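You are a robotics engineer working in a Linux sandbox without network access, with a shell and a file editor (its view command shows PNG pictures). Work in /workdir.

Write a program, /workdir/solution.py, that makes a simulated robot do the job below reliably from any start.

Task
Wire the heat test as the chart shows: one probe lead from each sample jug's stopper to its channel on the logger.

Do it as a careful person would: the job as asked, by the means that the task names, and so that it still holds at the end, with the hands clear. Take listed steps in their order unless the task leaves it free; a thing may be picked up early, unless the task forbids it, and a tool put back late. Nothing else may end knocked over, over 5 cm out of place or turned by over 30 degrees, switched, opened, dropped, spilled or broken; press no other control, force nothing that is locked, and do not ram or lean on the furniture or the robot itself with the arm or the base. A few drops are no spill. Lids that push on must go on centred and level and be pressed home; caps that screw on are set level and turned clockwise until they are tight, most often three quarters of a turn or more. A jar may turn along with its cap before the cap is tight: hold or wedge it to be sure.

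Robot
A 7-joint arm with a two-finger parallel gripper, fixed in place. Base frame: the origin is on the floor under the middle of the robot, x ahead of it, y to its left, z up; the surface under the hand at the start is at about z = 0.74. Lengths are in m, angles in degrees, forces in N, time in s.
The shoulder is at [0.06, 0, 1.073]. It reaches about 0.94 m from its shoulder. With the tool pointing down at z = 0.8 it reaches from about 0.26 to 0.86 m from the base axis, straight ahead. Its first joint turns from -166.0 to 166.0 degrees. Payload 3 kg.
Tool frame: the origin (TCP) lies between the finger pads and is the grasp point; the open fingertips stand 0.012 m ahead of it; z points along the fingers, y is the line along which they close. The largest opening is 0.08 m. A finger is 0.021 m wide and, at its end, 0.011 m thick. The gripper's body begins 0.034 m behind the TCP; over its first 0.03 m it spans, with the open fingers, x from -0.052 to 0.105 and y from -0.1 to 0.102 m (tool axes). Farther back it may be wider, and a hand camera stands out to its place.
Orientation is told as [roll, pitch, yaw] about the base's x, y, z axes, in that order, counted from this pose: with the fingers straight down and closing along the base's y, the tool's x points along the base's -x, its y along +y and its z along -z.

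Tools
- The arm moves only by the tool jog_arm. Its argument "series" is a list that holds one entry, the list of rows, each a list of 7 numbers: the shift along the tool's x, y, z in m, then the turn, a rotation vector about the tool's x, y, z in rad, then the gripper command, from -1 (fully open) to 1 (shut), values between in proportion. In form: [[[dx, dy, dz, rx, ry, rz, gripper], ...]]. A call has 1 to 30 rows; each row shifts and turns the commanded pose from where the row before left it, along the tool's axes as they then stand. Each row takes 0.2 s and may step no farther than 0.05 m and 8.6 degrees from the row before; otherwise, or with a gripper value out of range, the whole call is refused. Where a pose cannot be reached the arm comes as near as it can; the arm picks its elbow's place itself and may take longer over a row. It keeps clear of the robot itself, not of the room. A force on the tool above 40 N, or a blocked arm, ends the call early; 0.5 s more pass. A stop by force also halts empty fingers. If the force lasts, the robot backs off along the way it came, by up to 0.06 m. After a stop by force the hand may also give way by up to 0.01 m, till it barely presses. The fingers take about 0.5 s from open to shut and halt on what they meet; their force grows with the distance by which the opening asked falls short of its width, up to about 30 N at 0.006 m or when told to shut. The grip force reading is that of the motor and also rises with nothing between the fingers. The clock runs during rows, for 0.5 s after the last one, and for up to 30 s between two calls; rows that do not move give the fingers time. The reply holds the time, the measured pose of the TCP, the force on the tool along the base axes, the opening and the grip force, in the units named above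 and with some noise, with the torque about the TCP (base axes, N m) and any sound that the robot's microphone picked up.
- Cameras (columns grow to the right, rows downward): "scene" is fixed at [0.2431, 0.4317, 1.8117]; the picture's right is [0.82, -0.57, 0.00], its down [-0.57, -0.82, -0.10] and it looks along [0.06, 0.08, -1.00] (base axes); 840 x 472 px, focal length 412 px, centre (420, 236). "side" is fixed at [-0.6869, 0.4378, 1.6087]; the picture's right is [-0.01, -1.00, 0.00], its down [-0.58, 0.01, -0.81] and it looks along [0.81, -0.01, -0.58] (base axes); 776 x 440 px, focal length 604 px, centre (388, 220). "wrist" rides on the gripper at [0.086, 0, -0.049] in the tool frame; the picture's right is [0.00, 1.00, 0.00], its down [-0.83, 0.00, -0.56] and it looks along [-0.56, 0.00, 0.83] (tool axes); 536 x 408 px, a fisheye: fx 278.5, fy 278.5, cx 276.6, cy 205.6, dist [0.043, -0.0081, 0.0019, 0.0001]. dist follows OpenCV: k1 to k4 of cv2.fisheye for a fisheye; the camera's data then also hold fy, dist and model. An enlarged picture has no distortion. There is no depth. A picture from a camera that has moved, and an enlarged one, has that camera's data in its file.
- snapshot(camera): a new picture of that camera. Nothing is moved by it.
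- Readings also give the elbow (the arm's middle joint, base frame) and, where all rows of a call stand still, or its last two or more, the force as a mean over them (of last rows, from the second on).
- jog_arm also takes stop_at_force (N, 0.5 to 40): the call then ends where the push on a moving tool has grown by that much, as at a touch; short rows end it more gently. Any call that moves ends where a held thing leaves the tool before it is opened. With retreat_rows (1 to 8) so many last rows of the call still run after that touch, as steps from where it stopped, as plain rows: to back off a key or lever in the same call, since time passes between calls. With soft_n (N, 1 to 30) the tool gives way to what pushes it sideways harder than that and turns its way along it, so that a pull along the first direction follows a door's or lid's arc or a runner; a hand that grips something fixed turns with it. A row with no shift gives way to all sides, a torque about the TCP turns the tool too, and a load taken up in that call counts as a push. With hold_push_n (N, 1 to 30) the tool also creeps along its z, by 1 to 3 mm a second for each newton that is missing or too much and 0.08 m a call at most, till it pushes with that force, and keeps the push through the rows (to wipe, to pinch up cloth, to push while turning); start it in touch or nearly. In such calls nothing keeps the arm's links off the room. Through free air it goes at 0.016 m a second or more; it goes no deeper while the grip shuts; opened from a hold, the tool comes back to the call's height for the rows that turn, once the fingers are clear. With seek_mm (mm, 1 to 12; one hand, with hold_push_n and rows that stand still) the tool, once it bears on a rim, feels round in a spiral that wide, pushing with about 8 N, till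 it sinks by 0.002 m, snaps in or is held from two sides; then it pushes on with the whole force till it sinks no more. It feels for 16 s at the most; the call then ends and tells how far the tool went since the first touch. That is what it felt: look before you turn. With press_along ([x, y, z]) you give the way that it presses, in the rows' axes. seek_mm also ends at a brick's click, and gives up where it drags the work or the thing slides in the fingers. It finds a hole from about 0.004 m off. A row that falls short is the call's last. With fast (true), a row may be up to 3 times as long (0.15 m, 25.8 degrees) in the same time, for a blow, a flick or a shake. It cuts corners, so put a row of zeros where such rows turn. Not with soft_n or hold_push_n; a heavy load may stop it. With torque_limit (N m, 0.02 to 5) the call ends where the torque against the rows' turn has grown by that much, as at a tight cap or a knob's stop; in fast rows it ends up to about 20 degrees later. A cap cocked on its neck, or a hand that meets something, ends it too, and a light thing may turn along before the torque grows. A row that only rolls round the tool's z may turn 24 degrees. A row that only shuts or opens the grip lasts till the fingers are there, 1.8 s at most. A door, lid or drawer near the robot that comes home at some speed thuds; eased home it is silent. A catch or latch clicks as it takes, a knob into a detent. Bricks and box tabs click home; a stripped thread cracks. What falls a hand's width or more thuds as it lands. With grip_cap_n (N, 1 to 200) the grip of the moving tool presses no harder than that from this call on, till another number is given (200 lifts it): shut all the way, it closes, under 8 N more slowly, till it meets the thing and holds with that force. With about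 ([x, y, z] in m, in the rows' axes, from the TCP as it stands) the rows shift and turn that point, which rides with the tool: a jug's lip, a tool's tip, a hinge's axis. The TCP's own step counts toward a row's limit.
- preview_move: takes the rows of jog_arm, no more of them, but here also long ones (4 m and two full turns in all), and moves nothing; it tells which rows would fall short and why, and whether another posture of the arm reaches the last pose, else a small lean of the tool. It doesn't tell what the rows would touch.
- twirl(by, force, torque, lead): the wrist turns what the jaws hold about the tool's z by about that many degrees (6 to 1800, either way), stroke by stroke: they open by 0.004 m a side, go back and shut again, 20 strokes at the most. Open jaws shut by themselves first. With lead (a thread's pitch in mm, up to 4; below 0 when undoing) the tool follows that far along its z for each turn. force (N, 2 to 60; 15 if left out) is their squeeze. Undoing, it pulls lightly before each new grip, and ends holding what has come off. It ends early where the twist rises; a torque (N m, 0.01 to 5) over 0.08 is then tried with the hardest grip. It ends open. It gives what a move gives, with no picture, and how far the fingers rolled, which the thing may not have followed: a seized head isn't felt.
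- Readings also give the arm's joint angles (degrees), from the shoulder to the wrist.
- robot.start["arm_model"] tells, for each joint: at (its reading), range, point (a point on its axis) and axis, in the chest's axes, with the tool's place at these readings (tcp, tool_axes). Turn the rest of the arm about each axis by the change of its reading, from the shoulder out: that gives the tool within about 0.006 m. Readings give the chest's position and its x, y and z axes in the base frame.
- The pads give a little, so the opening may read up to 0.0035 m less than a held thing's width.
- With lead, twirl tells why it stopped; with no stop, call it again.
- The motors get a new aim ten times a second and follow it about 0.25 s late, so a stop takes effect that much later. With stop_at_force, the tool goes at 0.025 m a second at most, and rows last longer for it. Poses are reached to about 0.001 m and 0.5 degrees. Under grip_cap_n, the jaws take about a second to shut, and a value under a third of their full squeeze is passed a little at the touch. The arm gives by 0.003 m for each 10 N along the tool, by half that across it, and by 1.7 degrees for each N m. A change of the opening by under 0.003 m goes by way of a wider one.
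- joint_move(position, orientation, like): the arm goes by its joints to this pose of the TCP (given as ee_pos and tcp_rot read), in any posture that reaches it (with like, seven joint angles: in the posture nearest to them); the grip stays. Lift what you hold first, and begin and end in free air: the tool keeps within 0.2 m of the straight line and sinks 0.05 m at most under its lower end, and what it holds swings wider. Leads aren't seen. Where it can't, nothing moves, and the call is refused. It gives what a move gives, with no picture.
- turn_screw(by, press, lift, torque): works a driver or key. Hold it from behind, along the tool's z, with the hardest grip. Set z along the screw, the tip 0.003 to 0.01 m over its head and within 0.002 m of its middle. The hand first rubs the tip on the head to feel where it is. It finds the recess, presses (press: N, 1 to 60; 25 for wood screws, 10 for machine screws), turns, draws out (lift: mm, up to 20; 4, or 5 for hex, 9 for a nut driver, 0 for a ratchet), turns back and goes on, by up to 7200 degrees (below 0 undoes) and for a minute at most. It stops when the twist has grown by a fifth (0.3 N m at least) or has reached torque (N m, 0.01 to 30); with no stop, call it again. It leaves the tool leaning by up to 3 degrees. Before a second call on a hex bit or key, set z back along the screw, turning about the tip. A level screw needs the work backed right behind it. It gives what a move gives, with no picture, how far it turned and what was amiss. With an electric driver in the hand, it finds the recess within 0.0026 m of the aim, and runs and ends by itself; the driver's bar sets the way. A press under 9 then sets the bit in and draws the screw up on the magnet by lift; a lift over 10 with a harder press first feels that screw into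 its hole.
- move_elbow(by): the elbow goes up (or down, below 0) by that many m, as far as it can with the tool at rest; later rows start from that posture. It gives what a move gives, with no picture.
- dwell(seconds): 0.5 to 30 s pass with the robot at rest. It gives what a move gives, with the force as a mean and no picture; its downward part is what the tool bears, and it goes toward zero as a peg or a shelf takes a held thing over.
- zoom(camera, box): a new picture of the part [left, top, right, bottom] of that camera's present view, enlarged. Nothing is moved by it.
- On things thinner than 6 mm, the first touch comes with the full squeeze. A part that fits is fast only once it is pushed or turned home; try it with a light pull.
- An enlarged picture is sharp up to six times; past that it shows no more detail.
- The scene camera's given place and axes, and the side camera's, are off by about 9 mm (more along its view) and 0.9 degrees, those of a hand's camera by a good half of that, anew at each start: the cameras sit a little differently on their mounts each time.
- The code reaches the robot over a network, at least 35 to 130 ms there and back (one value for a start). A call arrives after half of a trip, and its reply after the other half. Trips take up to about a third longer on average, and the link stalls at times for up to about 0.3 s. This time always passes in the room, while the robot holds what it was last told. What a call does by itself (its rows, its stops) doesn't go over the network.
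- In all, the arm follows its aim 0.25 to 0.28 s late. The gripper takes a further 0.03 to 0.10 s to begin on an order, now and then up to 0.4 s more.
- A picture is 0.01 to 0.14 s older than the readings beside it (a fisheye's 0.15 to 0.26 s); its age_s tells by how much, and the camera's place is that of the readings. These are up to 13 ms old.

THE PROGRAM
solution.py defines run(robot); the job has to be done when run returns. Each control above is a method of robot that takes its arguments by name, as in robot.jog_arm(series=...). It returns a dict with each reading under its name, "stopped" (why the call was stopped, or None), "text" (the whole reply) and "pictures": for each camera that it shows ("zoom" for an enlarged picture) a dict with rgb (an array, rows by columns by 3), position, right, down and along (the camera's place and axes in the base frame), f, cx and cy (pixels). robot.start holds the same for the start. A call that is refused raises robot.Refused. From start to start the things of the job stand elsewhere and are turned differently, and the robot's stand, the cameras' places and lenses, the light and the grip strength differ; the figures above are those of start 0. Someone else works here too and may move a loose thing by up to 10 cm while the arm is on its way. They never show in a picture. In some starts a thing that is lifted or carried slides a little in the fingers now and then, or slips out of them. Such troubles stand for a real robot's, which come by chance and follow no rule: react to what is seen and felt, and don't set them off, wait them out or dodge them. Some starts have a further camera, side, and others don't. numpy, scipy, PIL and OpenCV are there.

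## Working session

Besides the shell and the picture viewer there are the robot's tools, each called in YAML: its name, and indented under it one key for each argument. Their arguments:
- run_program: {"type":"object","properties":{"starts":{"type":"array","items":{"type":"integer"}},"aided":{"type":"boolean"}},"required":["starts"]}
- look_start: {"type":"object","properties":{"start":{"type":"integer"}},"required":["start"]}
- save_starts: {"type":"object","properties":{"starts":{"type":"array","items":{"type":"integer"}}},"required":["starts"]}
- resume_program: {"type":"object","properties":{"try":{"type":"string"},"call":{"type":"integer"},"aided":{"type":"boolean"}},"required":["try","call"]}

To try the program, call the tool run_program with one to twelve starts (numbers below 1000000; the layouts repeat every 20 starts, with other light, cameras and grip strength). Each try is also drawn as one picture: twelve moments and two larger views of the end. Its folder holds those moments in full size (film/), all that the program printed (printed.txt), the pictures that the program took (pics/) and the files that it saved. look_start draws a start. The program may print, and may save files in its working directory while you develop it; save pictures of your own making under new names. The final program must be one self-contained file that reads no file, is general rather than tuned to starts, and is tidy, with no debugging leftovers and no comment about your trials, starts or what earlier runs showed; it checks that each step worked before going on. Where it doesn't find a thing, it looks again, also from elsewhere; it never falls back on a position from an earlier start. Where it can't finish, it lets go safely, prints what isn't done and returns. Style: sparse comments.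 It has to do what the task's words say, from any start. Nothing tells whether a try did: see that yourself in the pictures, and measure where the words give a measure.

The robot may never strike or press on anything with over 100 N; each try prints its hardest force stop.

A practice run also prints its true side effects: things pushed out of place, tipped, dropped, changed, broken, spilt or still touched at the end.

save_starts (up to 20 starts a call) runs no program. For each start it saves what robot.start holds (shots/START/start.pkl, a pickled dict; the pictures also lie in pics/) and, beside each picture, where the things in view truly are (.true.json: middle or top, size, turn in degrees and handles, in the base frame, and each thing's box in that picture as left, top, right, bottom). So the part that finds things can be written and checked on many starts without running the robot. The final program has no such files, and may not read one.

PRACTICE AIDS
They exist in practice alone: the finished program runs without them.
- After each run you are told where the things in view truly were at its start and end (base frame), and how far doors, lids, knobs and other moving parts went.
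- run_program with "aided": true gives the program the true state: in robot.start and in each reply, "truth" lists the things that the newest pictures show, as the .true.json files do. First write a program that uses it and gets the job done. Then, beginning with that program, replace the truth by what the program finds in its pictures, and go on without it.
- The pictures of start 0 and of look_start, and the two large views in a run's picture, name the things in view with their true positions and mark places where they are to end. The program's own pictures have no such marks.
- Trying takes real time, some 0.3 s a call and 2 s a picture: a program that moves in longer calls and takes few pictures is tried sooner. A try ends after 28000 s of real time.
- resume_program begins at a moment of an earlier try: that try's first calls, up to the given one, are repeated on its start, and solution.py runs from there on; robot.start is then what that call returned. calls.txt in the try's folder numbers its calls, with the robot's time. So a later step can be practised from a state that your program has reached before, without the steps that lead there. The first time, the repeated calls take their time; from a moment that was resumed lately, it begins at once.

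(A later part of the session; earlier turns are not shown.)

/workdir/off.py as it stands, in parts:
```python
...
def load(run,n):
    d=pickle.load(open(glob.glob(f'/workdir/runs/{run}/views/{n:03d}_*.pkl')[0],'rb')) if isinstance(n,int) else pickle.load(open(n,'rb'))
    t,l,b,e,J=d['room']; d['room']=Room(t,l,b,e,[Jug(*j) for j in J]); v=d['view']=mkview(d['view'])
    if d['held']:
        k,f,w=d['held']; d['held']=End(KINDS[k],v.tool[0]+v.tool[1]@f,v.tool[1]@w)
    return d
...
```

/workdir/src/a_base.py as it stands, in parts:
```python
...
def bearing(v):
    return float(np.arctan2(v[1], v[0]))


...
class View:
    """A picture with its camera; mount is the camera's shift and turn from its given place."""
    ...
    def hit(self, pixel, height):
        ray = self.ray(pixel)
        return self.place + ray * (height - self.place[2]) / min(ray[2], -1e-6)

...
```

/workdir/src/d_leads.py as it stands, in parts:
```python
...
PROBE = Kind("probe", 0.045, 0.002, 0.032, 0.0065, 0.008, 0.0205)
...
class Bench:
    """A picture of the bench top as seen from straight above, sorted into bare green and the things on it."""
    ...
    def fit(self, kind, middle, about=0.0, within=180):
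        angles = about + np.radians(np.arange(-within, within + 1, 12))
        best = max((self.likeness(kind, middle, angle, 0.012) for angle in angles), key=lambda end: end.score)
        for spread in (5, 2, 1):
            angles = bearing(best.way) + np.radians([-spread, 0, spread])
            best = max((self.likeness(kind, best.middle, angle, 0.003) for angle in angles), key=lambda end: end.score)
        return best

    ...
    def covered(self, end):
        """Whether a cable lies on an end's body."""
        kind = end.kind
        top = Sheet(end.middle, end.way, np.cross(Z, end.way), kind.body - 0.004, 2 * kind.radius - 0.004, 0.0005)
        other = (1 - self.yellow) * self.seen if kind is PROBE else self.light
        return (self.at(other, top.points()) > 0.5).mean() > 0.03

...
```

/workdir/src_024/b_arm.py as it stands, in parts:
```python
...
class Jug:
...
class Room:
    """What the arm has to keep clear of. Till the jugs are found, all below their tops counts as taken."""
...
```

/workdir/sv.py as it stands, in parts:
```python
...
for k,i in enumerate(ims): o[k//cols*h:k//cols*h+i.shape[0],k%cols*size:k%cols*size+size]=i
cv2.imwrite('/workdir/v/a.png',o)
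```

run_program:
  starts: [60,61,62,63,64,65,66,67,68,69,70,71]

```text
start 60: the program ran to its end; ended at 1019 s after 678 calls; force stops 0; side effects: none; picture: runs/025_start60/film.png
truly, at the start (base frame, m): probe lead middle [0.082, 0.586, 0.743]; temperature probe middle [0.221, 0.435, 0.746], turned 49.0 degrees; jack plug middle [0.239, 0.487, 0.746], turned 49.0 degrees; probe lead middle [0.07, 0.678, 0.743]; temperature probe middle [0.236, 0.57, 0.746], turned 51.0 degrees; jack plug middle [0.251, 0.622, 0.746], turned 76.0 degrees; probe lead middle [0.432, 0.225, 0.743]; temperature probe middle [0.255, 0.34, 0.746], turned 52.0 degrees; jack plug middle [0.313, 0.36, 0.746], turned 44.0 degrees; probe lead middle [0.481, 0.247, 0.743]; temperature probe middle [0.378, 0.426, 0.746], turned -157.0 degrees; jack plug middle [0.433, 0.424, 0.746], turned -157.0 degrees; sample jug middle [0.711, 0.349, 0.862], turned -129.0 degrees; sample jug middle [0.594, 0.459, 0.862], turned -135.0 degrees
truly, at the end (base frame, m): probe lead middle [0.225, 0.653, 0.837]; temperature probe middle [0.192, 0.792, 0.982], turned -141.0 degrees; jack plug middle [0.402, 0.544, 0.776], turned -47.0 degrees; probe lead middle [0.462, 0.46, 0.846]; temperature probe middle [0.58, 0.446, 0.982], turned -144.0 degrees; jack plug middle [0.374, 0.572, 0.776], turned -56.0 degrees; probe lead middle [0.575, 0.356, 0.861]; temperature probe middle [0.699, 0.335, 0.982], turned 52.0 degrees; jack plug middle [0.43, 0.515, 0.776], turned 131.0 degrees; probe lead middle [0.325, 0.582, 0.841]; temperature probe middle [0.329, 0.697, 0.982], turned 58.0 degrees; jack plug middle [0.459, 0.487, 0.776], turned 134.0 degrees; sample jug middle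 [0.594, 0.459, 0.862], turned -135.0 degrees; sample jug middle [0.342, 0.71, 0.862], turned -135.0 degrees
All leads are wired as the chart shows.

start 61: the program ran to its end; ended at 1400 s after 938 calls; force stops 0; side effects: none; picture: runs/025_start61/film.png
truly, at the start (base frame, m): probe lead middle [-0.092, 0.566, 0.705]; temperature probe middle [0.079, 0.476, 0.746], turned -105.0 degrees; jack plug middle [0.075, 0.534, 0.746], turned -104.0 degrees; probe lead middle [0.142, 0.632, 0.742]; temperature probe middle [0.244, 0.484, 0.746], turned -170.0 degrees; jack plug middle [0.29, 0.514, 0.746], turned 146.0 degrees; probe lead middle [0.444, 0.152, 0.742]; temperature probe middle [0.295, 0.292, 0.746], turned -143.0 degrees; jack plug middle [0.346, 0.312, 0.746], turned -148.0 degrees; probe lead middle [0.537, 0.227, 0.742]; temperature probe middle [0.397, 0.34, 0.746], turned -115.0 degrees; jack plug middle [0.43, 0.384, 0.746], turned -126.0 degrees
truly, at the end (base frame, m): probe lead middle [0.159, 0.691, 0.851]; temperature probe middle [0.145, 0.806, 0.982], turned -103.0 degrees; jack plug middle [0.331, 0.544, 0.776], turned -46.0 degrees; probe lead middle [0.397, 0.436, 0.838]; temperature probe middle [0.513, 0.442, 0.982], turned -127.0 degrees; jack plug middle [0.303, 0.572, 0.776], turned -46.0 degrees; probe lead middle [0.499, 0.375, 0.841]; temperature probe middle [0.62, 0.324, 0.982], turned 53.0 degrees; jack plug middle [0.36, 0.515, 0.776], turned -43.0 degrees; probe lead middle [0.267, 0.569, 0.852]; temperature probe middle [0.273, 0.7, 0.982], turned 33.0 degrees; jack plug middle [0.388, 0.487, 0.776], turned 134.0 degrees; sample jug middle [0.526, 0.455, 0.862], turned -135.0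 degrees; sample jug middle [0.287, 0.712, 0.862], turned -139.0 degrees
All leads are wired as the chart shows.

start 62: the program ran to its end; ended at 955 s after 589 calls; force stops 0; side effects: none; picture: runs/025_start62/film.png
truly, at the start (base frame, m): probe lead middle [-0.016, 0.513, 0.732]; temperature probe middle [0.144, 0.387, 0.746], turned -118.0 degrees; jack plug middle [0.153, 0.442, 0.746], turned -118.0 degrees; probe lead middle [0.1, 0.585, 0.742]; temperature probe middle [0.242, 0.437, 0.746], turned -130.0 degrees; jack plug middle [0.261, 0.489, 0.746], turned 82.0 degrees; probe lead middle [0.444, 0.093, 0.743]; temperature probe middle [0.299, 0.238, 0.746], turned -145.0 degrees; jack plug middle [0.353, 0.254, 0.746], turned 33.0 degrees; probe lead middle [0.446, 0.184, 0.743]; temperature probe middle [0.373, 0.37, 0.746], turned 24.0 degrees; jack plug middle [0.426, 0.373, 0.746], turned 18.0 degrees; sample jug middle [0.307, 0.674, 0.862], turned -135.0 degrees; sample jug middle [0.559, 0.429, 0.862], turned -133.0 degrees
truly, at the end (base frame, m): probe lead middle [0.19, 0.642, 0.863]; temperature probe middle [0.187, 0.767, 0.982], turned -126.0 degrees; jack plug middle [0.367, 0.508, 0.776], turned -45.0 degrees; probe lead middle [0.448, 0.421, 0.841]; temperature probe middle [0.546, 0.415, 0.982], turned -125.0 degrees; jack plug middle [0.339, 0.537, 0.776], turned -50.0 degrees; probe lead middle [0.537, 0.352, 0.841]; temperature probe middle [0.671, 0.306, 0.982], turned 54.0 degrees; jack plug middle [0.395, 0.48, 0.776], turned -44.0 degrees; probe lead middle [0.428, 0.537, 0.89]; temperature probe middle [0.294, 0.661, 0.982], turned -11.0 degrees; jack plug middle [0.423, 0.452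, 0.776], turned 134.0 degrees; sample jug middle [0.559, 0.429, 0.862], turned -133.0 degrees; sample jug middle [0.307, 0.674, 0.862], turned -135.0 degrees
All leads are wired as the chart shows.

start 63: the program ran to its end; ended at 1154 s after 718 calls; force stops 0; side effects: none; picture: runs/025_start63/film.png
truly, at the start (base frame, m): probe lead middle [0.022, 0.595, 0.742]; temperature probe middle [0.125, 0.419, 0.746], turned -144.0 degrees; jack plug middle [0.156, 0.464, 0.746], turned 68.0 degrees; probe lead middle [0.137, 0.665, 0.742]; temperature probe middle [0.263, 0.504, 0.746], turned -136.0 degrees; jack plug middle [0.287, 0.553, 0.746], turned 76.0 degrees; probe lead middle [0.521, 0.17, 0.742]; temperature probe middle [0.34, 0.266, 0.746], turned -127.0 degrees; jack plug middle [0.384, 0.298, 0.746], turned -133.0 degrees; probe lead middle [0.458, 0.289, 0.742]; temperature probe middle [0.275, 0.381, 0.746], turned -126.0 degrees; jack plug middle [0.318, 0.414, 0.746], turned -131.0 degrees; sample jug middle [0.633, 0.333, 0.862], turned -139.0 degrees; sample jug middle [0.526, 0.455, 0.862], turned -135.0 degrees
truly, at the end (base frame, m): probe lead middle [0.184, 0.68, 0.843]; temperature probe middle [0.152, 0.803, 0.982], turned -131.0 degrees; jack plug middle [0.331, 0.544, 0.776], turned 137.0 degrees; probe lead middle [0.366, 0.52, 0.872]; temperature probe middle [0.512, 0.442, 0.982], turned -130.0 degrees; jack plug middle [0.303, 0.572, 0.776], turned -95.0 degrees; probe lead middle [0.251, 0.586, 0.845]; temperature probe middle [0.258, 0.697, 0.982], turned 55.0 degrees; jack plug middle [0.388, 0.487, 0.776], turned -42.0 degrees; probe lead middle [0.502, 0.37, 0.831]; temperature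 probe middle [0.619, 0.321, 0.982], turned 52.0 degrees; jack plug middle [0.36, 0.516, 0.776], turned 134.0 degrees; sample jug middle [0.271, 0.71, 0.862], turned -135.0 degrees; sample jug middle [0.526, 0.455, 0.862], turned -135.0 degrees
Not yet: the end sits badly in the fingers.
All leads are wired as the chart shows.

start 64: the program ran to its end; ended at 1040 s after 670 calls; force stops 0; side effects: none; picture: runs/025_start64/film.png
truly, at the start (base frame, m): probe lead middle [0.004, 0.618, 0.742]; temperature probe middle [0.138, 0.464, 0.746], turned -133.0 degrees; jack plug middle [0.16, 0.515, 0.746], turned 79.0 degrees; probe lead middle [0.136, 0.612, 0.742]; temperature probe middle [0.256, 0.452, 0.746], turned -144.0 degrees; jack plug middle [0.287, 0.497, 0.746], turned 116.0 degrees; probe lead middle [0.383, 0.126, 0.739]; temperature probe middle [0.257, 0.287, 0.746], turned 30.0 degrees; jack plug middle [0.311, 0.298, 0.746], turned 30.0 degrees; probe lead middle [0.533, 0.24, 0.742]; temperature probe middle [0.392, 0.368, 0.746], turned -127.0 degrees; jack plug middle [0.433, 0.404, 0.746], turned -141.0 degrees; sample jug middle [0.2, 0.723, 0.862], turned -135.0 degrees
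truly, at the end (base frame, m): probe lead middle [0.262, 0.619, 0.837]; temperature probe middle [0.187, 0.71, 0.982], turned -143.0 degrees; jack plug middle [0.402, 0.473, 0.776], turned 138.0 degrees; probe lead middle [0.471, 0.375, 0.837]; temperature probe middle [0.583, 0.385, 0.982], turned -125.0 degrees; jack plug middle [0.374, 0.501, 0.776], turned 137.0 degrees; probe lead middle [0.577, 0.304, 0.845]; temperature probe middle [0.699, 0.258, 0.982], turned 50.0 degrees; jack plug middle [0.431, 0.445, 0.776], turned -44.0 degrees; probe lead middle [0.326, 0.506, 0.848]; temperature probe middle [0.328, 0.621, 0.982], turned 53.0 degrees; jack plug middle [0.459, 0.416, 0.776], turned 134.0 degrees
All leads are wired as the chart shows.

start 65: the program ran to its end; ended at 1177 s after 750 calls; force stops 0; side effects: none; picture: runs/025_start65/film.png
truly, at the start (base frame, m): probe lead middle [0.011, 0.677, 0.742]; temperature probe middle [0.14, 0.519, 0.746], turned -135.0 degrees; jack plug middle [0.163, 0.568, 0.746], turned 63.0 degrees; probe lead middle [0.131, 0.634, 0.742]; temperature probe middle [0.243, 0.496, 0.746], turned -167.0 degrees; jack plug middle [0.287, 0.529, 0.746], turned 118.0 degrees; probe lead middle [0.474, 0.141, 0.742]; temperature probe middle [0.301, 0.25, 0.746], turned -131.0 degrees; jack plug middle [0.348, 0.279, 0.746], turned -137.0 degrees; probe lead middle [0.504, 0.275, 0.742]; temperature probe middle [0.328, 0.378, 0.746], turned -130.0 degrees; jack plug middle [0.373, 0.409, 0.746], turned -135.0 degrees; sample jug middle [0.271, 0.71, 0.862], turned -135.0 degrees
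truly, at the end (base frame, m): probe lead middle [0.203, 0.698, 0.841]; temperature probe middle [0.155, 0.815, 0.982], turned -144.0 degrees; jack plug middle [0.331, 0.544, 0.776], turned -49.0 degrees; probe lead middle [0.397, 0.44, 0.833]; temperature probe middle [0.509, 0.445, 0.982], turned -137.0 degrees; jack plug middle [0.303, 0.572, 0.776], turned 137.0 degrees; probe lead middle [0.497, 0.415, 0.848]; temperature probe middle [0.639, 0.351, 0.982], turned 56.0 degrees; jack plug middle [0.36, 0.516, 0.776], turned -48.0 degrees; probe lead middle [0.258, 0.583, 0.837]; temperature probe middle [0.258, 0.697, 0.982], turned 53.0 degrees; jack plug middle [0.388, 0.487, 0.776], turned 133.0 degrees; sample jug middle [0.522, 0.458, 0.862], turned -136.0 degrees; sample jug middle [0.271, 0.71, 0.862], turned -135.0 degrees
All leads are wired as the chart shows.

start 66: the program ran to its end; ended at 820 s after 506 calls; force stops 0; side effects: none; picture: runs/025_start66/film.png
truly, at the start (base frame, m): probe lead middle [0.069, 0.414, 0.716]; temperature probe middle [0.232, 0.3, 0.746], turned -113.0 degrees; jack plug middle [0.236, 0.355, 0.746], turned -112.0 degrees; probe lead middle [0.145, 0.582, 0.742]; temperature probe middle [0.267, 0.418, 0.746], turned -138.0 degrees; jack plug middle [0.292, 0.467, 0.746], turned 75.0 degrees; probe lead middle [0.581, 0.044, 0.742]; temperature probe middle [0.444, 0.14, 0.746], turned -103.0 degrees; jack plug middle [0.466, 0.191, 0.746], turned -117.0 degrees; probe lead middle [0.552, 0.207, 0.742]; temperature probe middle [0.373, 0.307, 0.746], turned -128.0 degrees; jack plug middle [0.418, 0.338, 0.746], turned -134.0 degrees; sample jug middle [0.393, 0.605, 0.862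], turned -138.0 degrees; sample jug middle [0.632, 0.349, 0.862], turned -135.0 degrees; sample jug middle [0.282, 0.726, 0.862], turned -137.0 degrees
truly, at the end (base frame, m): probe lead middle [0.3, 0.586, 0.85]; temperature probe middle [0.268, 0.714, 0.982], turned -125.0 degrees; jack plug middle [0.438, 0.438, 0.776], turned -45.0 degrees; probe lead middle [0.51, 0.335, 0.842]; temperature probe middle [0.619, 0.336, 0.982], turned -130.0 degrees; jack plug middle [0.409, 0.466, 0.776], turned 137.0 degrees; probe lead middle [0.368, 0.479, 0.847]; temperature probe middle [0.379, 0.593, 0.982], turned 37.0 degrees; jack plug middle [0.494, 0.381, 0.776], turned 133.0 degrees; probe lead middle [0.592, 0.239, 0.84]; temperature probe middle [0.732, 0.223, 0.982], turned 38.0 degrees; jack plug middle [0.466, 0.409, 0.776], turned 134.0 degrees; sample jug middle [0.632, 0.349, 0.862], turned -135.0 degrees; sample jug middle [0.393, 0.605, 0.862], turned -138.0 degrees
All leads are wired as the chart shows.

start 67: the program ran to its end; ended at 910 s after 619 calls; force stops 0; side effects: none; picture: runs/025_start67/film.png
truly, at the start (base frame, m): probe lead middle [0.043, 0.546, 0.742]; temperature probe middle [0.18, 0.394, 0.746], turned -132.0 degrees; jack plug middle [0.201, 0.445, 0.746], turned 80.0 degrees; probe lead middle [0.23, 0.515, 0.742]; temperature probe middle [0.31, 0.344, 0.746], turned -172.0 degrees; jack plug middle [0.358, 0.371, 0.746], turned 152.0 degrees; probe lead middle [0.482, 0.07, 0.742]; temperature probe middle [0.322, 0.197, 0.746], turned -138.0 degrees; jack plug middle [0.371, 0.221, 0.746], turned -143.0 degrees; probe lead middle [0.598, 0.164, 0.742]; temperature probe middle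 [0.428, 0.278, 0.746], turned -133.0 degrees; jack plug middle [0.476, 0.306, 0.746], turned -138.0 degrees; sample jug middle [0.377, 0.604, 0.862], turned -135.0 degrees; sample jug middle [0.268, 0.717, 0.862], turned -131.0 degrees
truly, at the end (base frame, m): probe lead middle [0.308, 0.587, 0.841]; temperature probe middle [0.255, 0.703, 0.982], turned -140.0 degrees; jack plug middle [0.437, 0.438, 0.776], turned -47.0 degrees; probe lead middle [0.498, 0.335, 0.839]; temperature probe middle [0.619, 0.336, 0.982], turned -125.0 degrees; jack plug middle [0.409, 0.466, 0.776], turned 137.0 degrees; probe lead middle [0.612, 0.274, 0.838]; temperature probe middle [0.726, 0.213, 0.982], turned 39.0 degrees; jack plug middle [0.466, 0.409, 0.776], turned -44.0 degrees; probe lead middle [0.364, 0.471, 0.843]; temperature probe middle [0.364, 0.591, 0.982], turned 40.0 degrees; jack plug middle [0.494, 0.381, 0.776], turned -44.0 degrees; sample jug middle [0.632, 0.349, 0.862], turned -135.0 degrees; sample jug middle [0.377, 0.604, 0.862], turned -135.0 degrees
All leads are wired as the chart shows.

start 68: the program ran to its end; ended at 1358 s after 927 calls; force stops 0; side effects: none; picture: runs/025_start68/film.png
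truly, at the start (base frame, m): probe lead middle [0.03, 0.613, 0.742]; temperature probe middle [0.176, 0.47, 0.746], turned -128.0 degrees; jack plug middle [0.194, 0.523, 0.746], turned 84.0 degrees; probe lead middle [0.167, 0.611, 0.742]; temperature probe middle [0.28, 0.441, 0.746], turned -141.0 degrees; jack plug middle [0.308, 0.488, 0.746], turned 72.0 degrees; probe lead middle [0.509, 0.238, 0.743]; temperature probe middle [0.322, 0.323, 0.746], turned 60.0 degrees; jack plug middle [0.366, 0.358, 0.746], turned 60.0 degrees; probe lead middle [0.549, 0.318, 0.743]; temperature probe middle [0.399, 0.455, 0.746], turned 38.0 degrees; jack plug middle [0.449, 0.478, 0.746], turned -142.0 degrees; sample jug middle [0.597, 0.455, 0.862], turned -135.0 degrees; sample jug middle [0.703, 0.349, 0.862], turned -135.0 degrees; sample jug middle [0.342, 0.71, 0.862], turned -135.0 degrees
truly, at the end (base frame, m): probe lead middle [0.273, 0.694, 0.843]; temperature probe middle [0.223, 0.812, 0.982], turned -123.0 degrees; jack plug middle [0.402, 0.544, 0.776], turned -167.0 degrees; probe lead middle [0.448, 0.427, 0.835]; temperature probe middle [0.583, 0.442, 0.982], turned -137.0 degrees; jack plug middle [0.374, 0.572, 0.776], turned 138.0 degrees; probe lead middle [0.564, 0.36, 0.843]; temperature probe middle [0.689, 0.336, 0.982], turned 57.0 degrees; jack plug middle [0.431, 0.515, 0.776], turned 141.0 degrees; probe lead middle [0.457, 0.543, 0.899]; temperature probe middle [0.329, 0.696, 0.982], turned 54.0 degrees; jack plug middle [0.459, 0.487, 0.776], turned -43.0 degrees; sample jug middle [0.597, 0.455, 0.862], turned -135.0 degrees; sample jug middle [0.342, 0.71, 0.862], turned -135.0 degrees
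Not yet: the probe is no longer there.
Not yet: the probe is no longer there.
Not yet: the probe is no longer there.
Not yet: the probe is no longer there.
Not yet: the probe is no longer there.
Not yet: the probe is no longer there.
Not yet: the probe is no longer there.
Not yet: a plug has come out.
All leads are wired as the chart shows.

start 69: the program ran to its end; ended at 1018 s after 633 calls; force stops 0; side effects: none; picture: runs/025_start69/film.png
truly, at the start (base frame, m): probe lead middle [0.128, 0.567, 0.743]; temperature probe middle [0.205, 0.384, 0.746], turned 37.0 degrees; jack plug middle [0.243, 0.416, 0.746], turned 25.0 degrees; probe lead middle [0.09, 0.635, 0.743]; temperature probe middle [0.235, 0.489, 0.746], turned -131.0 degrees; jack plug middle [0.249, 0.542, 0.746], turned -134.0 degrees; probe lead middle [0.514, 0.145, 0.744]; temperature probe middle [0.337, 0.25, 0.746], turned -120.0 degrees; jack plug middle [0.385, 0.278, 0.746], turned -113.0 degrees; probe lead middle [0.439, 0.179, 0.742]; temperature probe middle [0.32, 0.352, 0.746], turned -180.0 degrees; jack plug middle [0.379, 0.348, 0.746], turned -151.0 degrees; sample jug middle [0.307, 0.674, 0.862], turned -135.0 degrees; sample jug middle [0.196, 0.781, 0.862], turned -135.0 degrees
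truly, at the end (base frame, m): probe lead middle [0.241, 0.606, 0.89]; temperature probe middle [0.182, 0.767, 0.982], turned -138.0 degrees; jack plug middle [0.367, 0.508, 0.776], turned 137.0 degrees; probe lead middle [0.351, 0.523, 0.926]; temperature probe middle [0.548, 0.407, 0.982], turned -161.0 degrees; jack plug middle [0.339, 0.537, 0.776], turned -46.0 degrees; probe lead middle [0.3, 0.548, 0.852]; temperature probe middle [0.293, 0.661, 0.982], turned 53.0 degrees; jack plug middle [0.424, 0.452, 0.776], turned 132.0 degrees; probe lead middle [0.523, 0.376, 0.846]; temperature probe middle [0.654, 0.301, 0.982], turned 54.0 degrees; jack plug middle [0.395, 0.48, 0.776], turned -42.0 degrees; sample jug middle [0.307, 0.674, 0.862], turned -135.0 degrees; sample jug middle [0.561, 0.42, 0.862], turned -135.0 degrees
All leads are wired as the chart shows.

start 70: the program ran to its end; ended at 1187 s after 770 calls; force stops 0; side effects: none; picture: runs/025_start70/film.png
truly, at the start (base frame, m): probe lead middle [0.109, 0.596, 0.743]; temperature probe middle [0.23, 0.436, 0.746], turned 45.0 degrees; jack plug middle [0.26, 0.48, 0.746], turned 45.0 degrees; probe lead middle [0.117, 0.643, 0.743]; temperature probe middle [0.281, 0.522, 0.746], turned 57.0 degrees; jack plug middle [0.292, 0.574, 0.746], turned 88.0 degrees; probe lead middle [0.527, 0.137, 0.742]; temperature probe middle [0.367, 0.264, 0.746], turned -138.0 degrees; jack plug middle [0.416, 0.288, 0.746], turned -143.0 degrees; probe lead middle [0.525, 0.339, 0.742]; temperature probe middle [0.346, 0.437, 0.746], turned -128.0 degrees; jack plug middle [0.391, 0.469, 0.746], turned -133.0 degrees; sample jug middle [0.342, 0.71, 0.862], turned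 -135.0 degrees; sample jug middle [0.597, 0.455, 0.862], turned -135.0 degrees; sample jug middle [0.703, 0.349, 0.862], turned -135.0 degrees; sample jug middle [0.229, 0.823, 0.862], turned -140.0 degrees
truly, at the end (base frame, m): probe lead middle [0.243, 0.67, 0.838]; temperature probe middle [0.214, 0.811, 0.982], turned -125.0 degrees; jack plug middle [0.402, 0.544, 0.776], turned -47.0 degrees; probe lead middle [0.471, 0.441, 0.837]; temperature probe middle [0.583, 0.442, 0.982], turned -131.0 degrees; jack plug middle [0.374, 0.572, 0.776], turned 140.0 degrees; probe lead middle [0.579, 0.384, 0.841]; temperature probe middle [0.689, 0.336, 0.982], turned 36.0 degrees; jack plug middle [0.43, 0.515, 0.776], turned 132.0 degrees; probe lead middle [0.438, 0.592, 0.878]; temperature probe middle [0.329, 0.696, 0.982], turned 53.0 degrees; jack plug middle [0.459, 0.487, 0.776], turned 127.0 degrees; sample jug middle [0.597, 0.455, 0.862], turned -135.0 degrees; sample jug middle [0.342, 0.71, 0.862], turned -135.0 degrees
Not yet: the hand met something on its way down.
Not yet: the hand met something on its way down.
Not yet: the fingers missed the lead.
All leads are wired as the chart shows.

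start 71: the program ran to its end; ended at 977 s after 616 calls; force stops 0; side effects: none; picture: runs/025_start71/film.png
truly, at the start (base frame, m): probe lead middle [0.036, 0.449, 0.719]; temperature probe middle [0.211, 0.354, 0.746], turned -107.0 degrees; jack plug middle [0.21, 0.409, 0.746], turned -107.0 degrees; probe lead middle [0.177, 0.593, 0.742]; temperature probe middle [0.284, 0.456, 0.746], turned -172.0 degrees; jack plug middle [0.331, 0.484, 0.746], turned 130.0 degrees; probe lead middle [0.58, 0.07, 0.742]; temperature probe middle [0.405, 0.177, 0.746], turned -134.0 degrees; jack plug middle [0.451, 0.206, 0.746], turned -140.0 degrees; probe lead middle [0.533, 0.209, 0.742]; temperature probe middle [0.36, 0.296, 0.746], turned -113.0 degrees; jack plug middle [0.393, 0.34, 0.746], turned -132.0 degrees; sample jug middle [0.632, 0.349, 0.862], turned -135.0 degrees; sample jug middle [0.728, 0.215, 0.862], turned -141.0 degrees
truly, at the end (base frame, m): probe lead middle [0.265, 0.573, 0.857]; temperature probe middle [0.258, 0.697, 0.982], turned -107.0 degrees; jack plug middle [0.438, 0.438, 0.776], turned -45.0 degrees; probe lead middle [0.461, 0.352, 0.877]; temperature probe middle [0.619, 0.336, 0.982], turned -119.0 degrees; jack plug middle [0.409, 0.466, 0.776], turned -46.0 degrees; probe lead middle [0.614, 0.273, 0.839]; temperature probe middle [0.713, 0.203, 0.982], turned 45.0 degrees; jack plug middle [0.466, 0.409, 0.776], turned -42.0 degrees; probe lead middle [0.359, 0.478, 0.846]; temperature probe middle [0.369, 0.591, 0.982], turned 36.0 degrees; jack plug middle [0.494, 0.381, 0.776], turned 134.0 degrees; sample jug middle [0.382, 0.604, 0.862], turned -135.0 degrees; sample jug middle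 [0.632, 0.349, 0.862], turned -135.0 degrees
All leads are wired as the chart shows.
```

View /workdir/runs/025_start68/film.png

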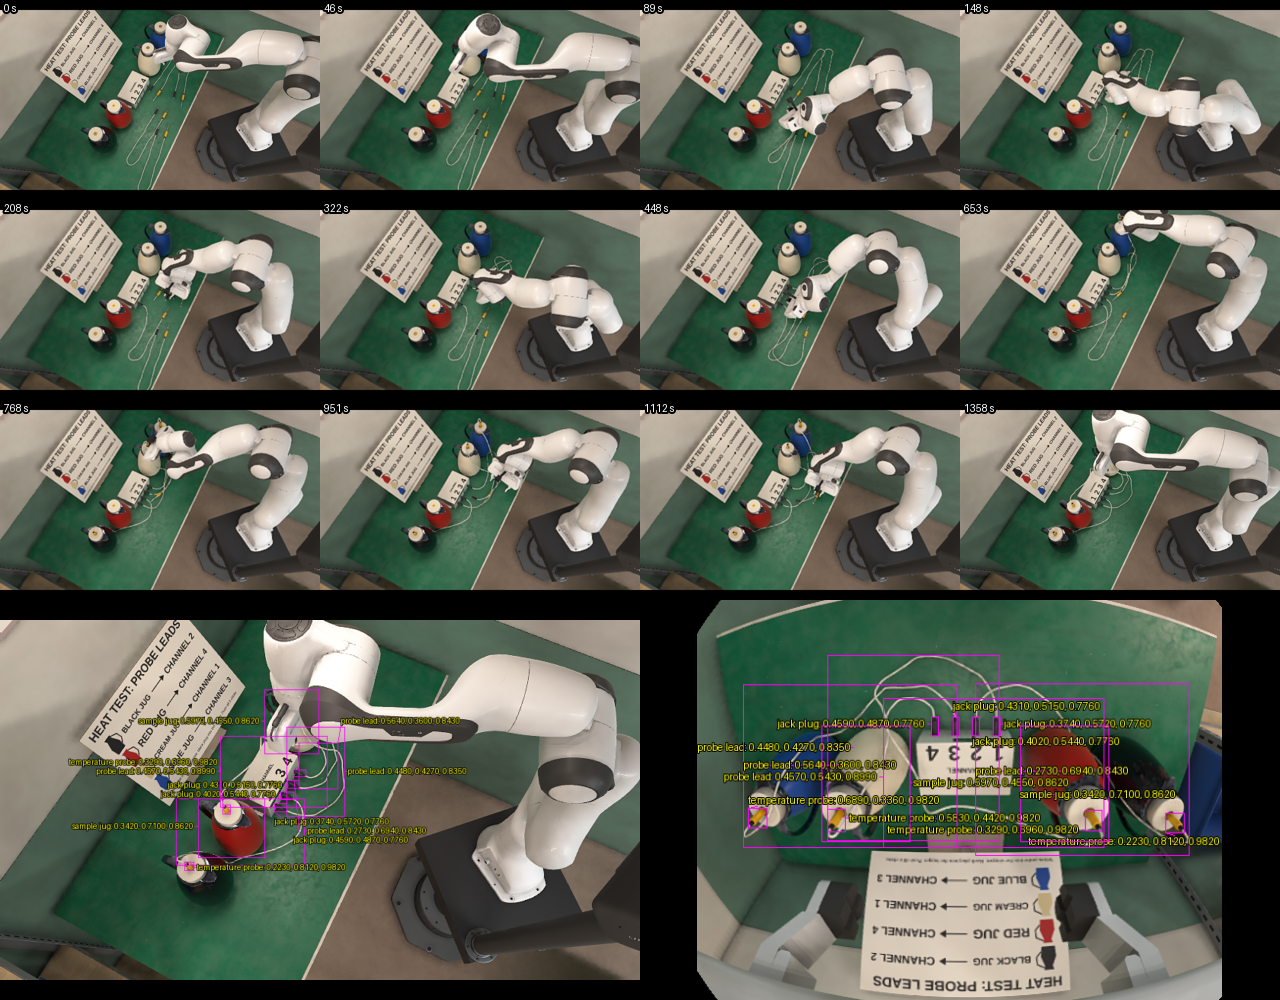

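```bash
cd /workdir/runs/025_start68 && ls && ls pics | wc -l && ls pics | grep png | tr '\n' ' ' | cut -c1-3500; head -5 calls.txt; cat printed.txt
```

```text
calls.txt
film
film.png
pics
printed.txt
solution.py
248
000_scene.png 000_side.png 000_wrist.png 004_zoom.png 008_wrist.png 013_zoom.png 017_zoom.png 022_zoom.png 026_zoom.png 029_zoom.png 034_zoom.png 039_zoom.png 044_wrist.png 048_zoom.png 051_wrist.png 055_wrist.png 058_wrist.png 063_zoom.png 077_zoom.png 090_zoom.png 114_wrist.png 117_wrist.png 124_zoom.png 155_wrist.png 158_wrist.png 163_zoom.png 183_zoom.png 200_zoom.png 222_wrist.png 225_wrist.png 230_zoom.png 250_zoom.png 269_zoom.png 288_wrist.png 292_wrist.png 295_zoom.png 315_wrist.png 319_wrist.png 322_zoom.png 341_zoom.png 357_zoom.png 382_wrist.png 385_wrist.png 388_zoom.png 407_zoom.png 417_zoom.png 420_zoom.png 450_wrist.png 453_wrist.png 457_zoom.png 471_zoom.png 480_zoom.png 483_zoom.png 500_wrist.png 503_wrist.png 506_zoom.png 525_zoom.png 536_zoom.png 539_zoom.png 570_wrist.png 573_wrist.png 577_zoom.png 610_wrist.png 613_wrist.png 618_zoom.png 643_wrist.png 646_wrist.png 649_wrist.png 653_zoom.png 659_wrist.png 662_wrist.png 665_wrist.png 668_zoom.png 673_wrist.png 676_wrist.png 679_wrist.png 683_zoom.png 690_wrist.png 693_wrist.png 696_wrist.png 700_zoom.png 706_wrist.png 709_wrist.png 713_zoom.png 720_wrist.png 723_wrist.png 728_zoom.png 734_wrist.png 737_wrist.png 741_zoom.png 747_wrist.png 750_wrist.png 753_wrist.png 757_zoom.png 783_wrist.png 786_wrist.png 791_zoom.png 816_wrist.png 819_wrist.png 823_zoom.png 841_zoom.png 851_zoom.png 854_zoom.png 857_zoom.png 878_zoom.png 881_zoom.png 884_zoom.png 888_zoom.png 891_zoom.png 895_zoom.png 898_zoom.png 904_wrist.png 907_wrist.png 912_zoom.png 930_zoom.png 939_zoom.png 963_zoom.png 966_zoom.png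 969_zoom.png 972_zoom.png 976_zoom.png 979_zoom.png 983_zoom.png 986_zoom.png 
1 1.0 s jog_arm
2 3.0 s joint_move
3 4.0 s dwell
4 4.1 s zoom
5 6.4 s joint_move
Not yet: the probe is no longer there.
Not yet: the probe is no longer there.
Not yet: the probe is no longer there.
Not yet: the probe is no longer there.
Not yet: the probe is no longer there.
Not yet: the probe is no longer there.
Not yet: the probe is no longer there.
Not yet: a plug has come out.
All leads are wired as the chart shows.
```

```bash
cd /workdir && cat > pv.py <<'E'
import sys,glob,cv2,numpy as np
cols,size,run=int(sys.argv[1]),int(sys.argv[2]),sys.argv[3]
ims=[]
for n in sys.argv[4:]:
    f=glob.glob(f'/workdir/runs/{run}/pics/{int(n):03d}_*.png')[0]; im=cv2.imread(f)
    im=cv2.resize(im,(size,int(size*im.shape[0]/im.shape[1])),interpolation=cv2.INTER_AREA); cv2.putText(im,n,(4,20),0,.7,(0,255,255),2); ims.append(im)
h=max(i.shape[0] for i in ims); o=np.zeros((h*((len(ims)+cols-1)//cols),size*cols,3),np.uint8)
for k,i in enumerate(ims): o[(k//cols)*h:(k//cols)*h+i.shape[0],(k%cols)*size:(k%cols+1)*size]=i
cv2.imwrite('/workdir/v/a.png',o)
E
python pv.py 4 440 025_start68 573 577 613 618 646 649 653 668 700 728 753 757 && echo ok
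```

```text
ok
```

View /workdir/v/a.png

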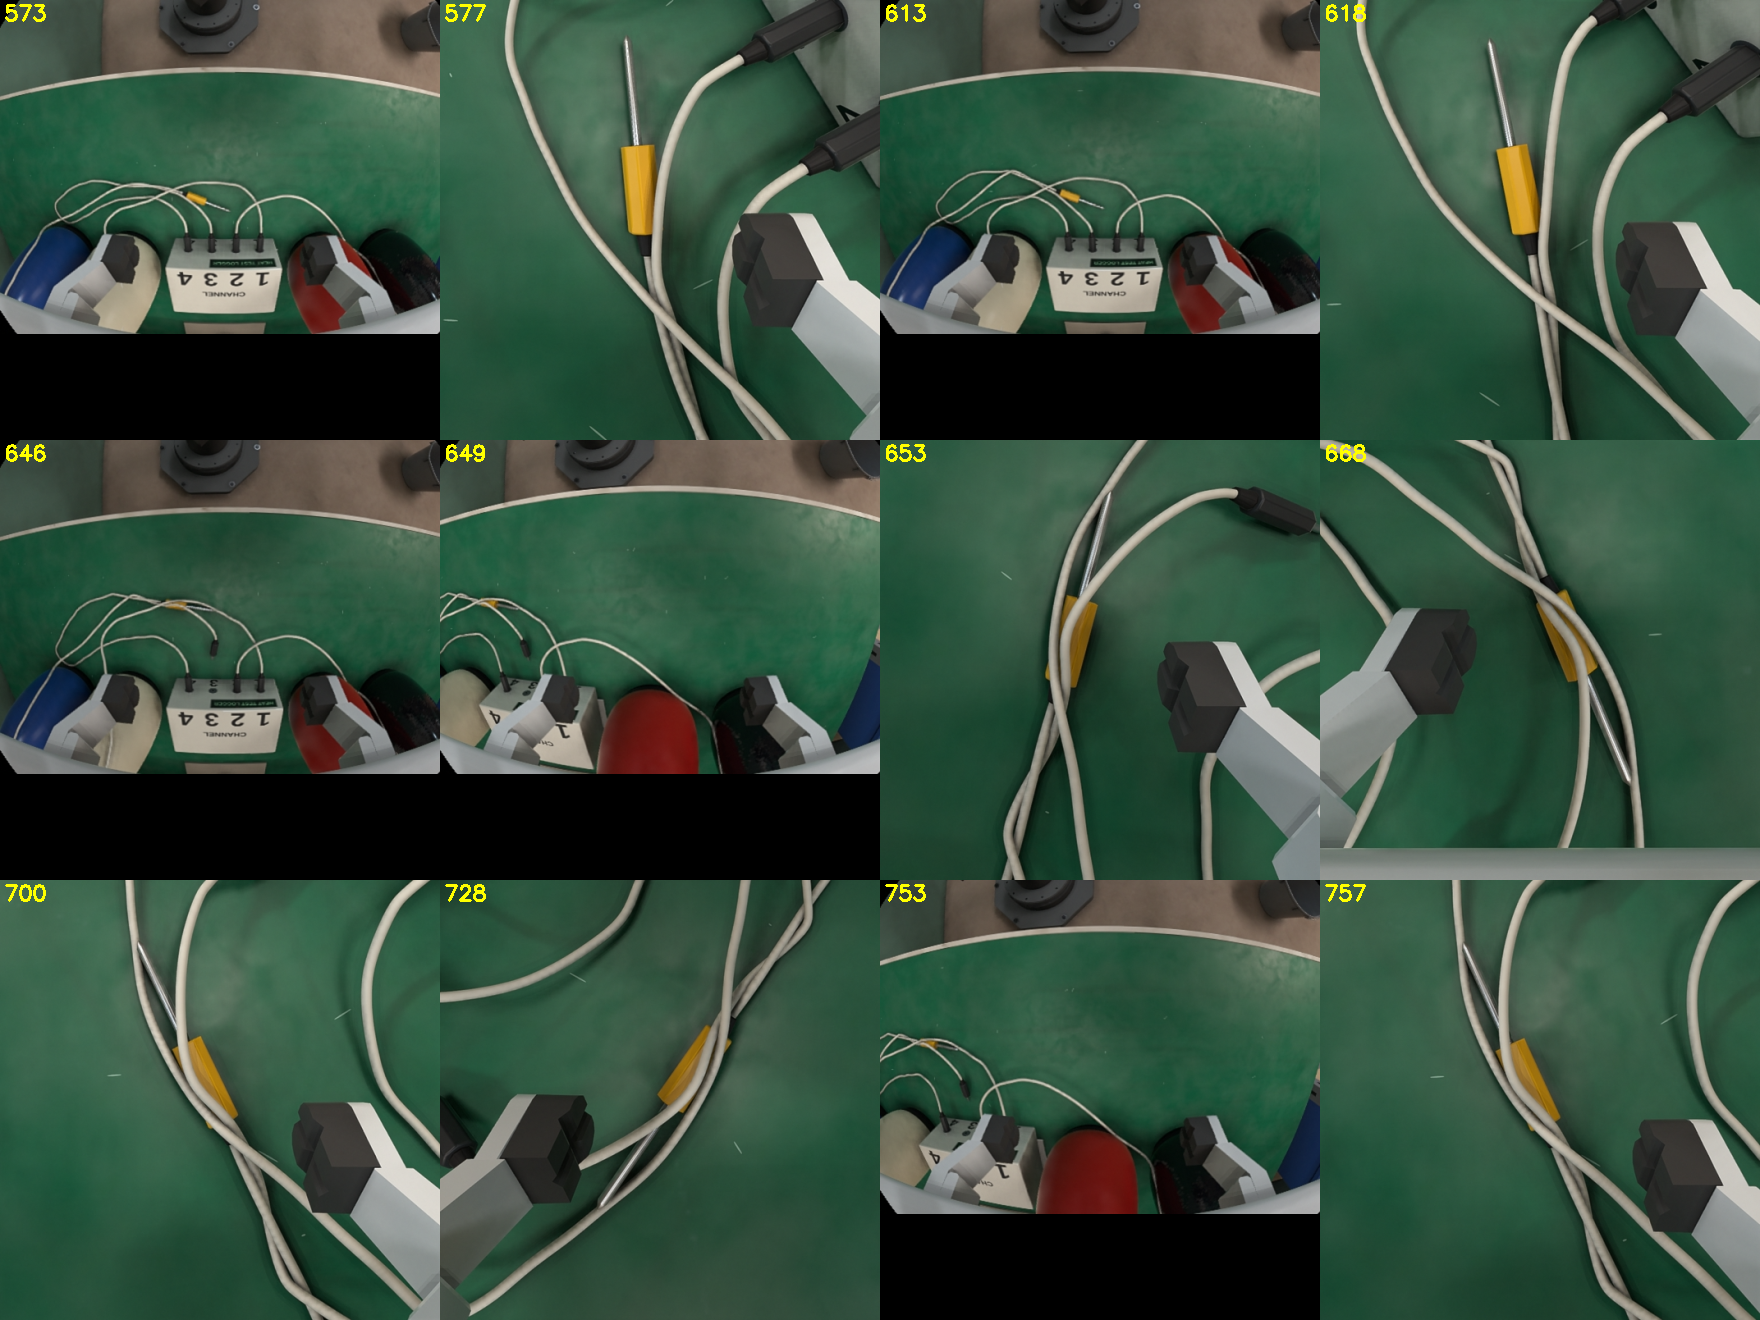

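```bash
cd /workdir/runs/025_start68 && sed -n '577,646p' calls.txt | awk '{printf "%s:%s:%s  ", $1,$2,$4}'; echo; sed -n '757,823p' calls.txt | awk '{printf "%s:%s:%s  ", $1,$2,$4}'; echo; cat pics/618_zoom.json; cd /workdir; python pv.py 4 440 025_start68 786 791 819 823 881 907 912 986 && echo ok
```

```text
577:875.4:jog_arm  578:876.5:jog_arm  579:877.4:joint_move  580:878.8:jog_arm  581:880.0:jog_arm  582:881.1:jog_arm  583:883.7:jog_arm  584:885.1:jog_arm  585:886.4:joint_move  586:888.0:joint_move  587:889.6:joint_move  588:890.7:dwell  589:890.8:snapshot  590:893.0:joint_move  591:894.0:dwell  592:894.1:snapshot  593:897.3:joint_move  594:898.4:dwell  595:898.4:snapshot  596:902.5:joint_move  597:903.5:dwell  598:903.6:zoom  599:907.2:jog_arm  600:908.2:jog_arm  601:909.9:joint_move  602:912.0:joint_move  603:913.1:dwell  604:913.1:snapshot  605:915.2:joint_move  606:916.3:dwell  607:916.3:snapshot  608:919.6:joint_move  609:920.6:dwell  610:920.7:snapshot  611:924.7:joint_move  612:925.8:dwell  613:925.8:zoom  614:928.6:jog_arm  615:929.6:jog_arm  616:931.5:joint_move  617:932.6:dwell  618:932.6:snapshot  619:934.8:joint_move  620:935.9:dwell  621:935.9:snapshot  622:938.9:joint_move  623:939.9:dwell  624:940.0:snapshot  625:945.1:joint_move  626:946.9:joint_move  627:947.9:dwell  628:948.0:zoom  629:950.9:jog_arm  630:951.8:jog_arm  631:954.1:joint_move  632:955.6:joint_move  633:956.7:dwell  634:956.7:snapshot  635:958.8:joint_move  636:959.8:dwell  637:959.9:snapshot  638:962.2:joint_move  639:963.2:dwell  640:963.3:snapshot  641:966.6:joint_move  642:968.5:joint_move  643:969.5:dwell  644:969.6:zoom  645:972.4:jog_arm  646:973.4:jog_arm  
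757:1125.8:snapshot  758:1128.0:joint_move  759:1129.1:dwell  760:1129.1:snapshot  761:1132.2:joint_move  762:1133.7:joint_move  763:1134.7:dwell  764:1134.8:zoom  765:1136.7:jog_arm  766:1139.2:jog_arm  767:1140.0:jog_arm  768:1141.1:dwell  769:1141.8:jog_arm  770:1142.9:dwell  771:1143.7:jog_arm  772:1144.7:dwell  773:1145.5:jog_arm  774:1146.5:dwell  775:1148.3:jog_arm  776:1149.9:jog_arm  777:1152.2:jog_arm  778:1153.2:jog_arm  779:1154.0:jog_arm  780:1154.9:jog_arm  781:1156.0:dwell  782:1156.0:zoom  783:1159.8:jog_arm  784:1163.2:jog_arm  785:1167.2:jog_arm  786:1171.8:jog_arm  787:1176.9:jog_arm  788:1182.4:jog_arm  789:1185.5:jog_arm  790:1186.5:dwell  791:1186.6:zoom  792:1189.4:jog_arm  793:1190.5:dwell  794:1190.6:zoom  795:1191.8:jog_arm  796:1192.8:dwell  797:1192.9:zoom  798:1193.9:jog_arm  799:1194.9:dwell  800:1195.7:jog_arm  801:1196.7:dwell  802:1197.7:jog_arm  803:1198.8:dwell  804:1199.5:jog_arm  805:1200.6:dwell  806:1203.3:jog_arm  807:1204.7:dwell  808:1207.5:jog_arm  809:1212.1:jog_arm  810:1213.3:jog_arm  811:1216.6:jog_arm  812:1218.0:jog_arm  813:1220.1:joint_move  814:1221.7:joint_move  815:1223.3:joint_move  816:1224.3:joint_move  817:1225.3:dwell  818:1225.4:zoom  819:1227.4:joint_move  820:1228.4:dwell  821:1228.5:zoom  822:1230.5:joint_move  823:1231.6:dwell  
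{"position": [0.377, 0.4383, 0.9155], "right": [0.9749, 0.2228, 0.0043], "down": [0.2195, -0.9573, -0.1881], "along": [-0.0378, 0.1842, -0.9822], "f": 532.3, "cx": 177.2, "cy": 97.9, "age_s": 0.174}ok
```

```bash
cd /workdir/runs/025_start68 && python - <<'E'
import glob,os
calls=[l.split() for l in open('calls.txt')]
pc=[c for c in calls if c[3] in('zoom','snapshot')]
fs=sorted(f for f in os.listdir('pics') if f.endswith('png') and not f.startswith('000'))
m={c[0]:f for c,f in zip(pc,fs)}
print(len(pc),len(fs))
k=[c for c,f in m.items() if f.startswith('573')][0]; e=[c for c,f in m.items() if f.startswith('646')][0]
print(' '.join(f"{c[0]}:{c[1]}:{m.get(c[0],c[3][:5])}" for c in calls[int(k)-1:int(e)]))
E
```

```text
121 121
521:791.5:573_wrist.png 522:795.3:joint 523:797.1:joint 524:798.1:dwell 525:798.2:577_zoom.png 526:804.3:joint 527:806.0:joint 528:807.7:joint 529:809.5:joint 530:811.8:jog_a 531:814.4:jog_a 532:815.2:jog_a 533:816.2:dwell 534:817.0:jog_a 535:818.0:dwell 536:818.8:jog_a 537:819.9:dwell 538:820.6:jog_a 539:821.7:dwell 540:823.4:jog_a 541:825.6:jog_a 542:826.4:jog_a 543:827.9:jog_a 544:828.9:jog_a 545:829.7:jog_a 546:831.6:jog_a 547:832.4:jog_a 548:833.5:jog_a 549:834.5:jog_a 550:837.1:jog_a 551:838.5:jog_a 552:841.1:joint 553:842.9:joint 554:844.6:joint 555:845.7:joint 556:846.8:dwell 557:846.8:610_wrist.png 558:849.0:joint 559:850.0:dwell 560:850.1:613_wrist.png 561:853.5:joint 562:855.3:joint 563:856.4:dwell 564:856.4:618_zoom.png 565:858.6:jog_a 566:861.1:jog_a 567:861.9:jog_a 568:863.0:dwell 569:863.7:jog_a 570:864.8:dwell 571:866.5:jog_a 572:868.1:jog_a 573:870.1:jog_a 574:871.0:jog_a 575:871.8:jog_a 576:874.2:jog_a 577:875.4:jog_a 578:876.5:jog_a 579:877.4:joint 580:878.8:jog_a 581:880.0:jog_a 582:881.1:jog_a 583:883.7:jog_a 584:885.1:jog_a 585:886.4:joint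 586:888.0:joint 587:889.6:joint 588:890.7:dwell 589:890.8:643_wrist.png 590:893.0:joint 591:894.0:dwell 592:894.1:646_wrist.png
```

View /workdir/v/a.png

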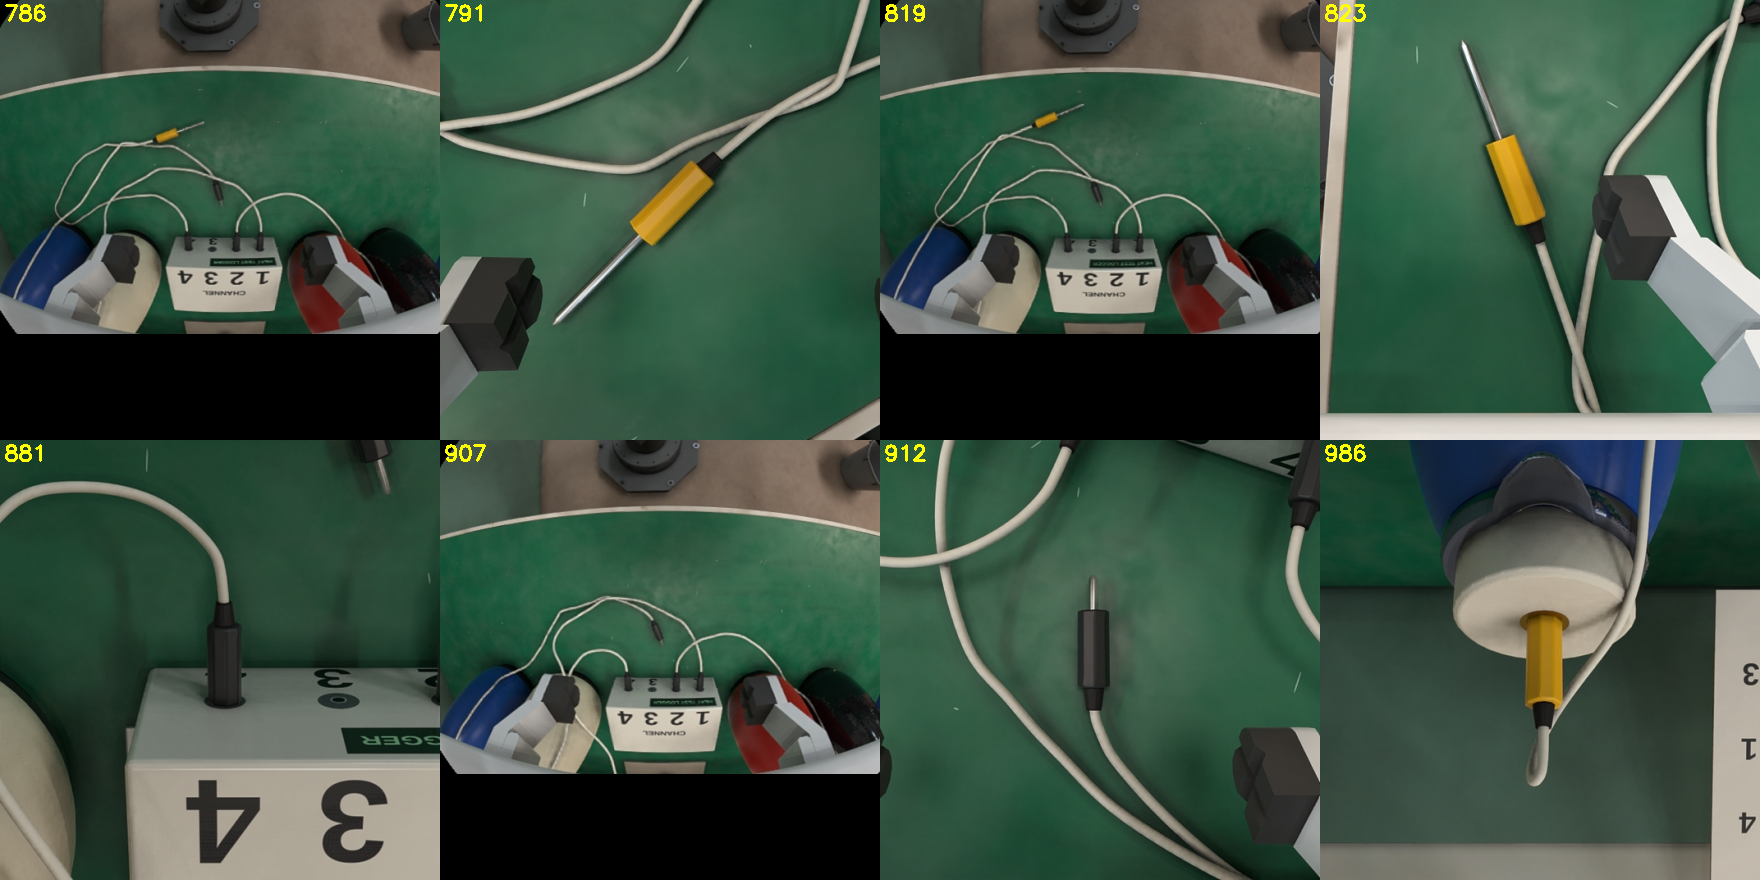

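```bash
cd /workdir && cat > t21.py <<'E'
from off import *
(t,l,b,e,J),E,a=pickle.load(open('ends.pkl','rb'))[8]
room=Room(t,l,b,e,[Jug(h) for h in J])
for n in (577,618,653,668,683,700,713,728,741,757,791,912):
    p=json.load(open(f'runs/025_start68/pics/{n}_zoom.json')); p['rgb']=cv2.imread(f'runs/025_start68/pics/{n}_zoom.png')[...,::-1]
    v=View(p); mid=v.hit(np.array(v.rgb.shape[1::-1])/2,t+.006)
    close=Bench(v,room,mid,.2,.2,.0005); s=close.fit(PROBE,mid); s=close.fit(PROBE,s.middle)
    r=close.fit(PROBE,s.middle,bearing(-s.way),24)
    off=close.fit(PROBE,s.middle+0.045*np.cross(Z,s.way),bearing(s.way),24)
    print(n,round(s.score,2),round(r.score,2),round(np.degrees(bearing(s.way))),close.covered(s),'beside',round(off.score,2))
E
python t21.py
```

```text
577 0.77 0.65 113 True beside 0.01
618 0.85 0.69 113 False beside 0.01
653 0.39 0.38 132 True beside 0.0
668 0.43 0.35 124 True beside 0.01
683 0.4 0.4 132 True beside 0.0
700 0.43 0.42 131 True beside 0.01
713 0.39 0.39 132 True beside 0.0
728 0.39 0.37 -59 True beside 0.12
741 0.39 0.38 -59 True beside 0.11
757 0.42 0.42 -60 True beside 0.01
791 0.88 0.71 153 False beside 0.01
912 0.24 0.2 76 True beside 0.07
```

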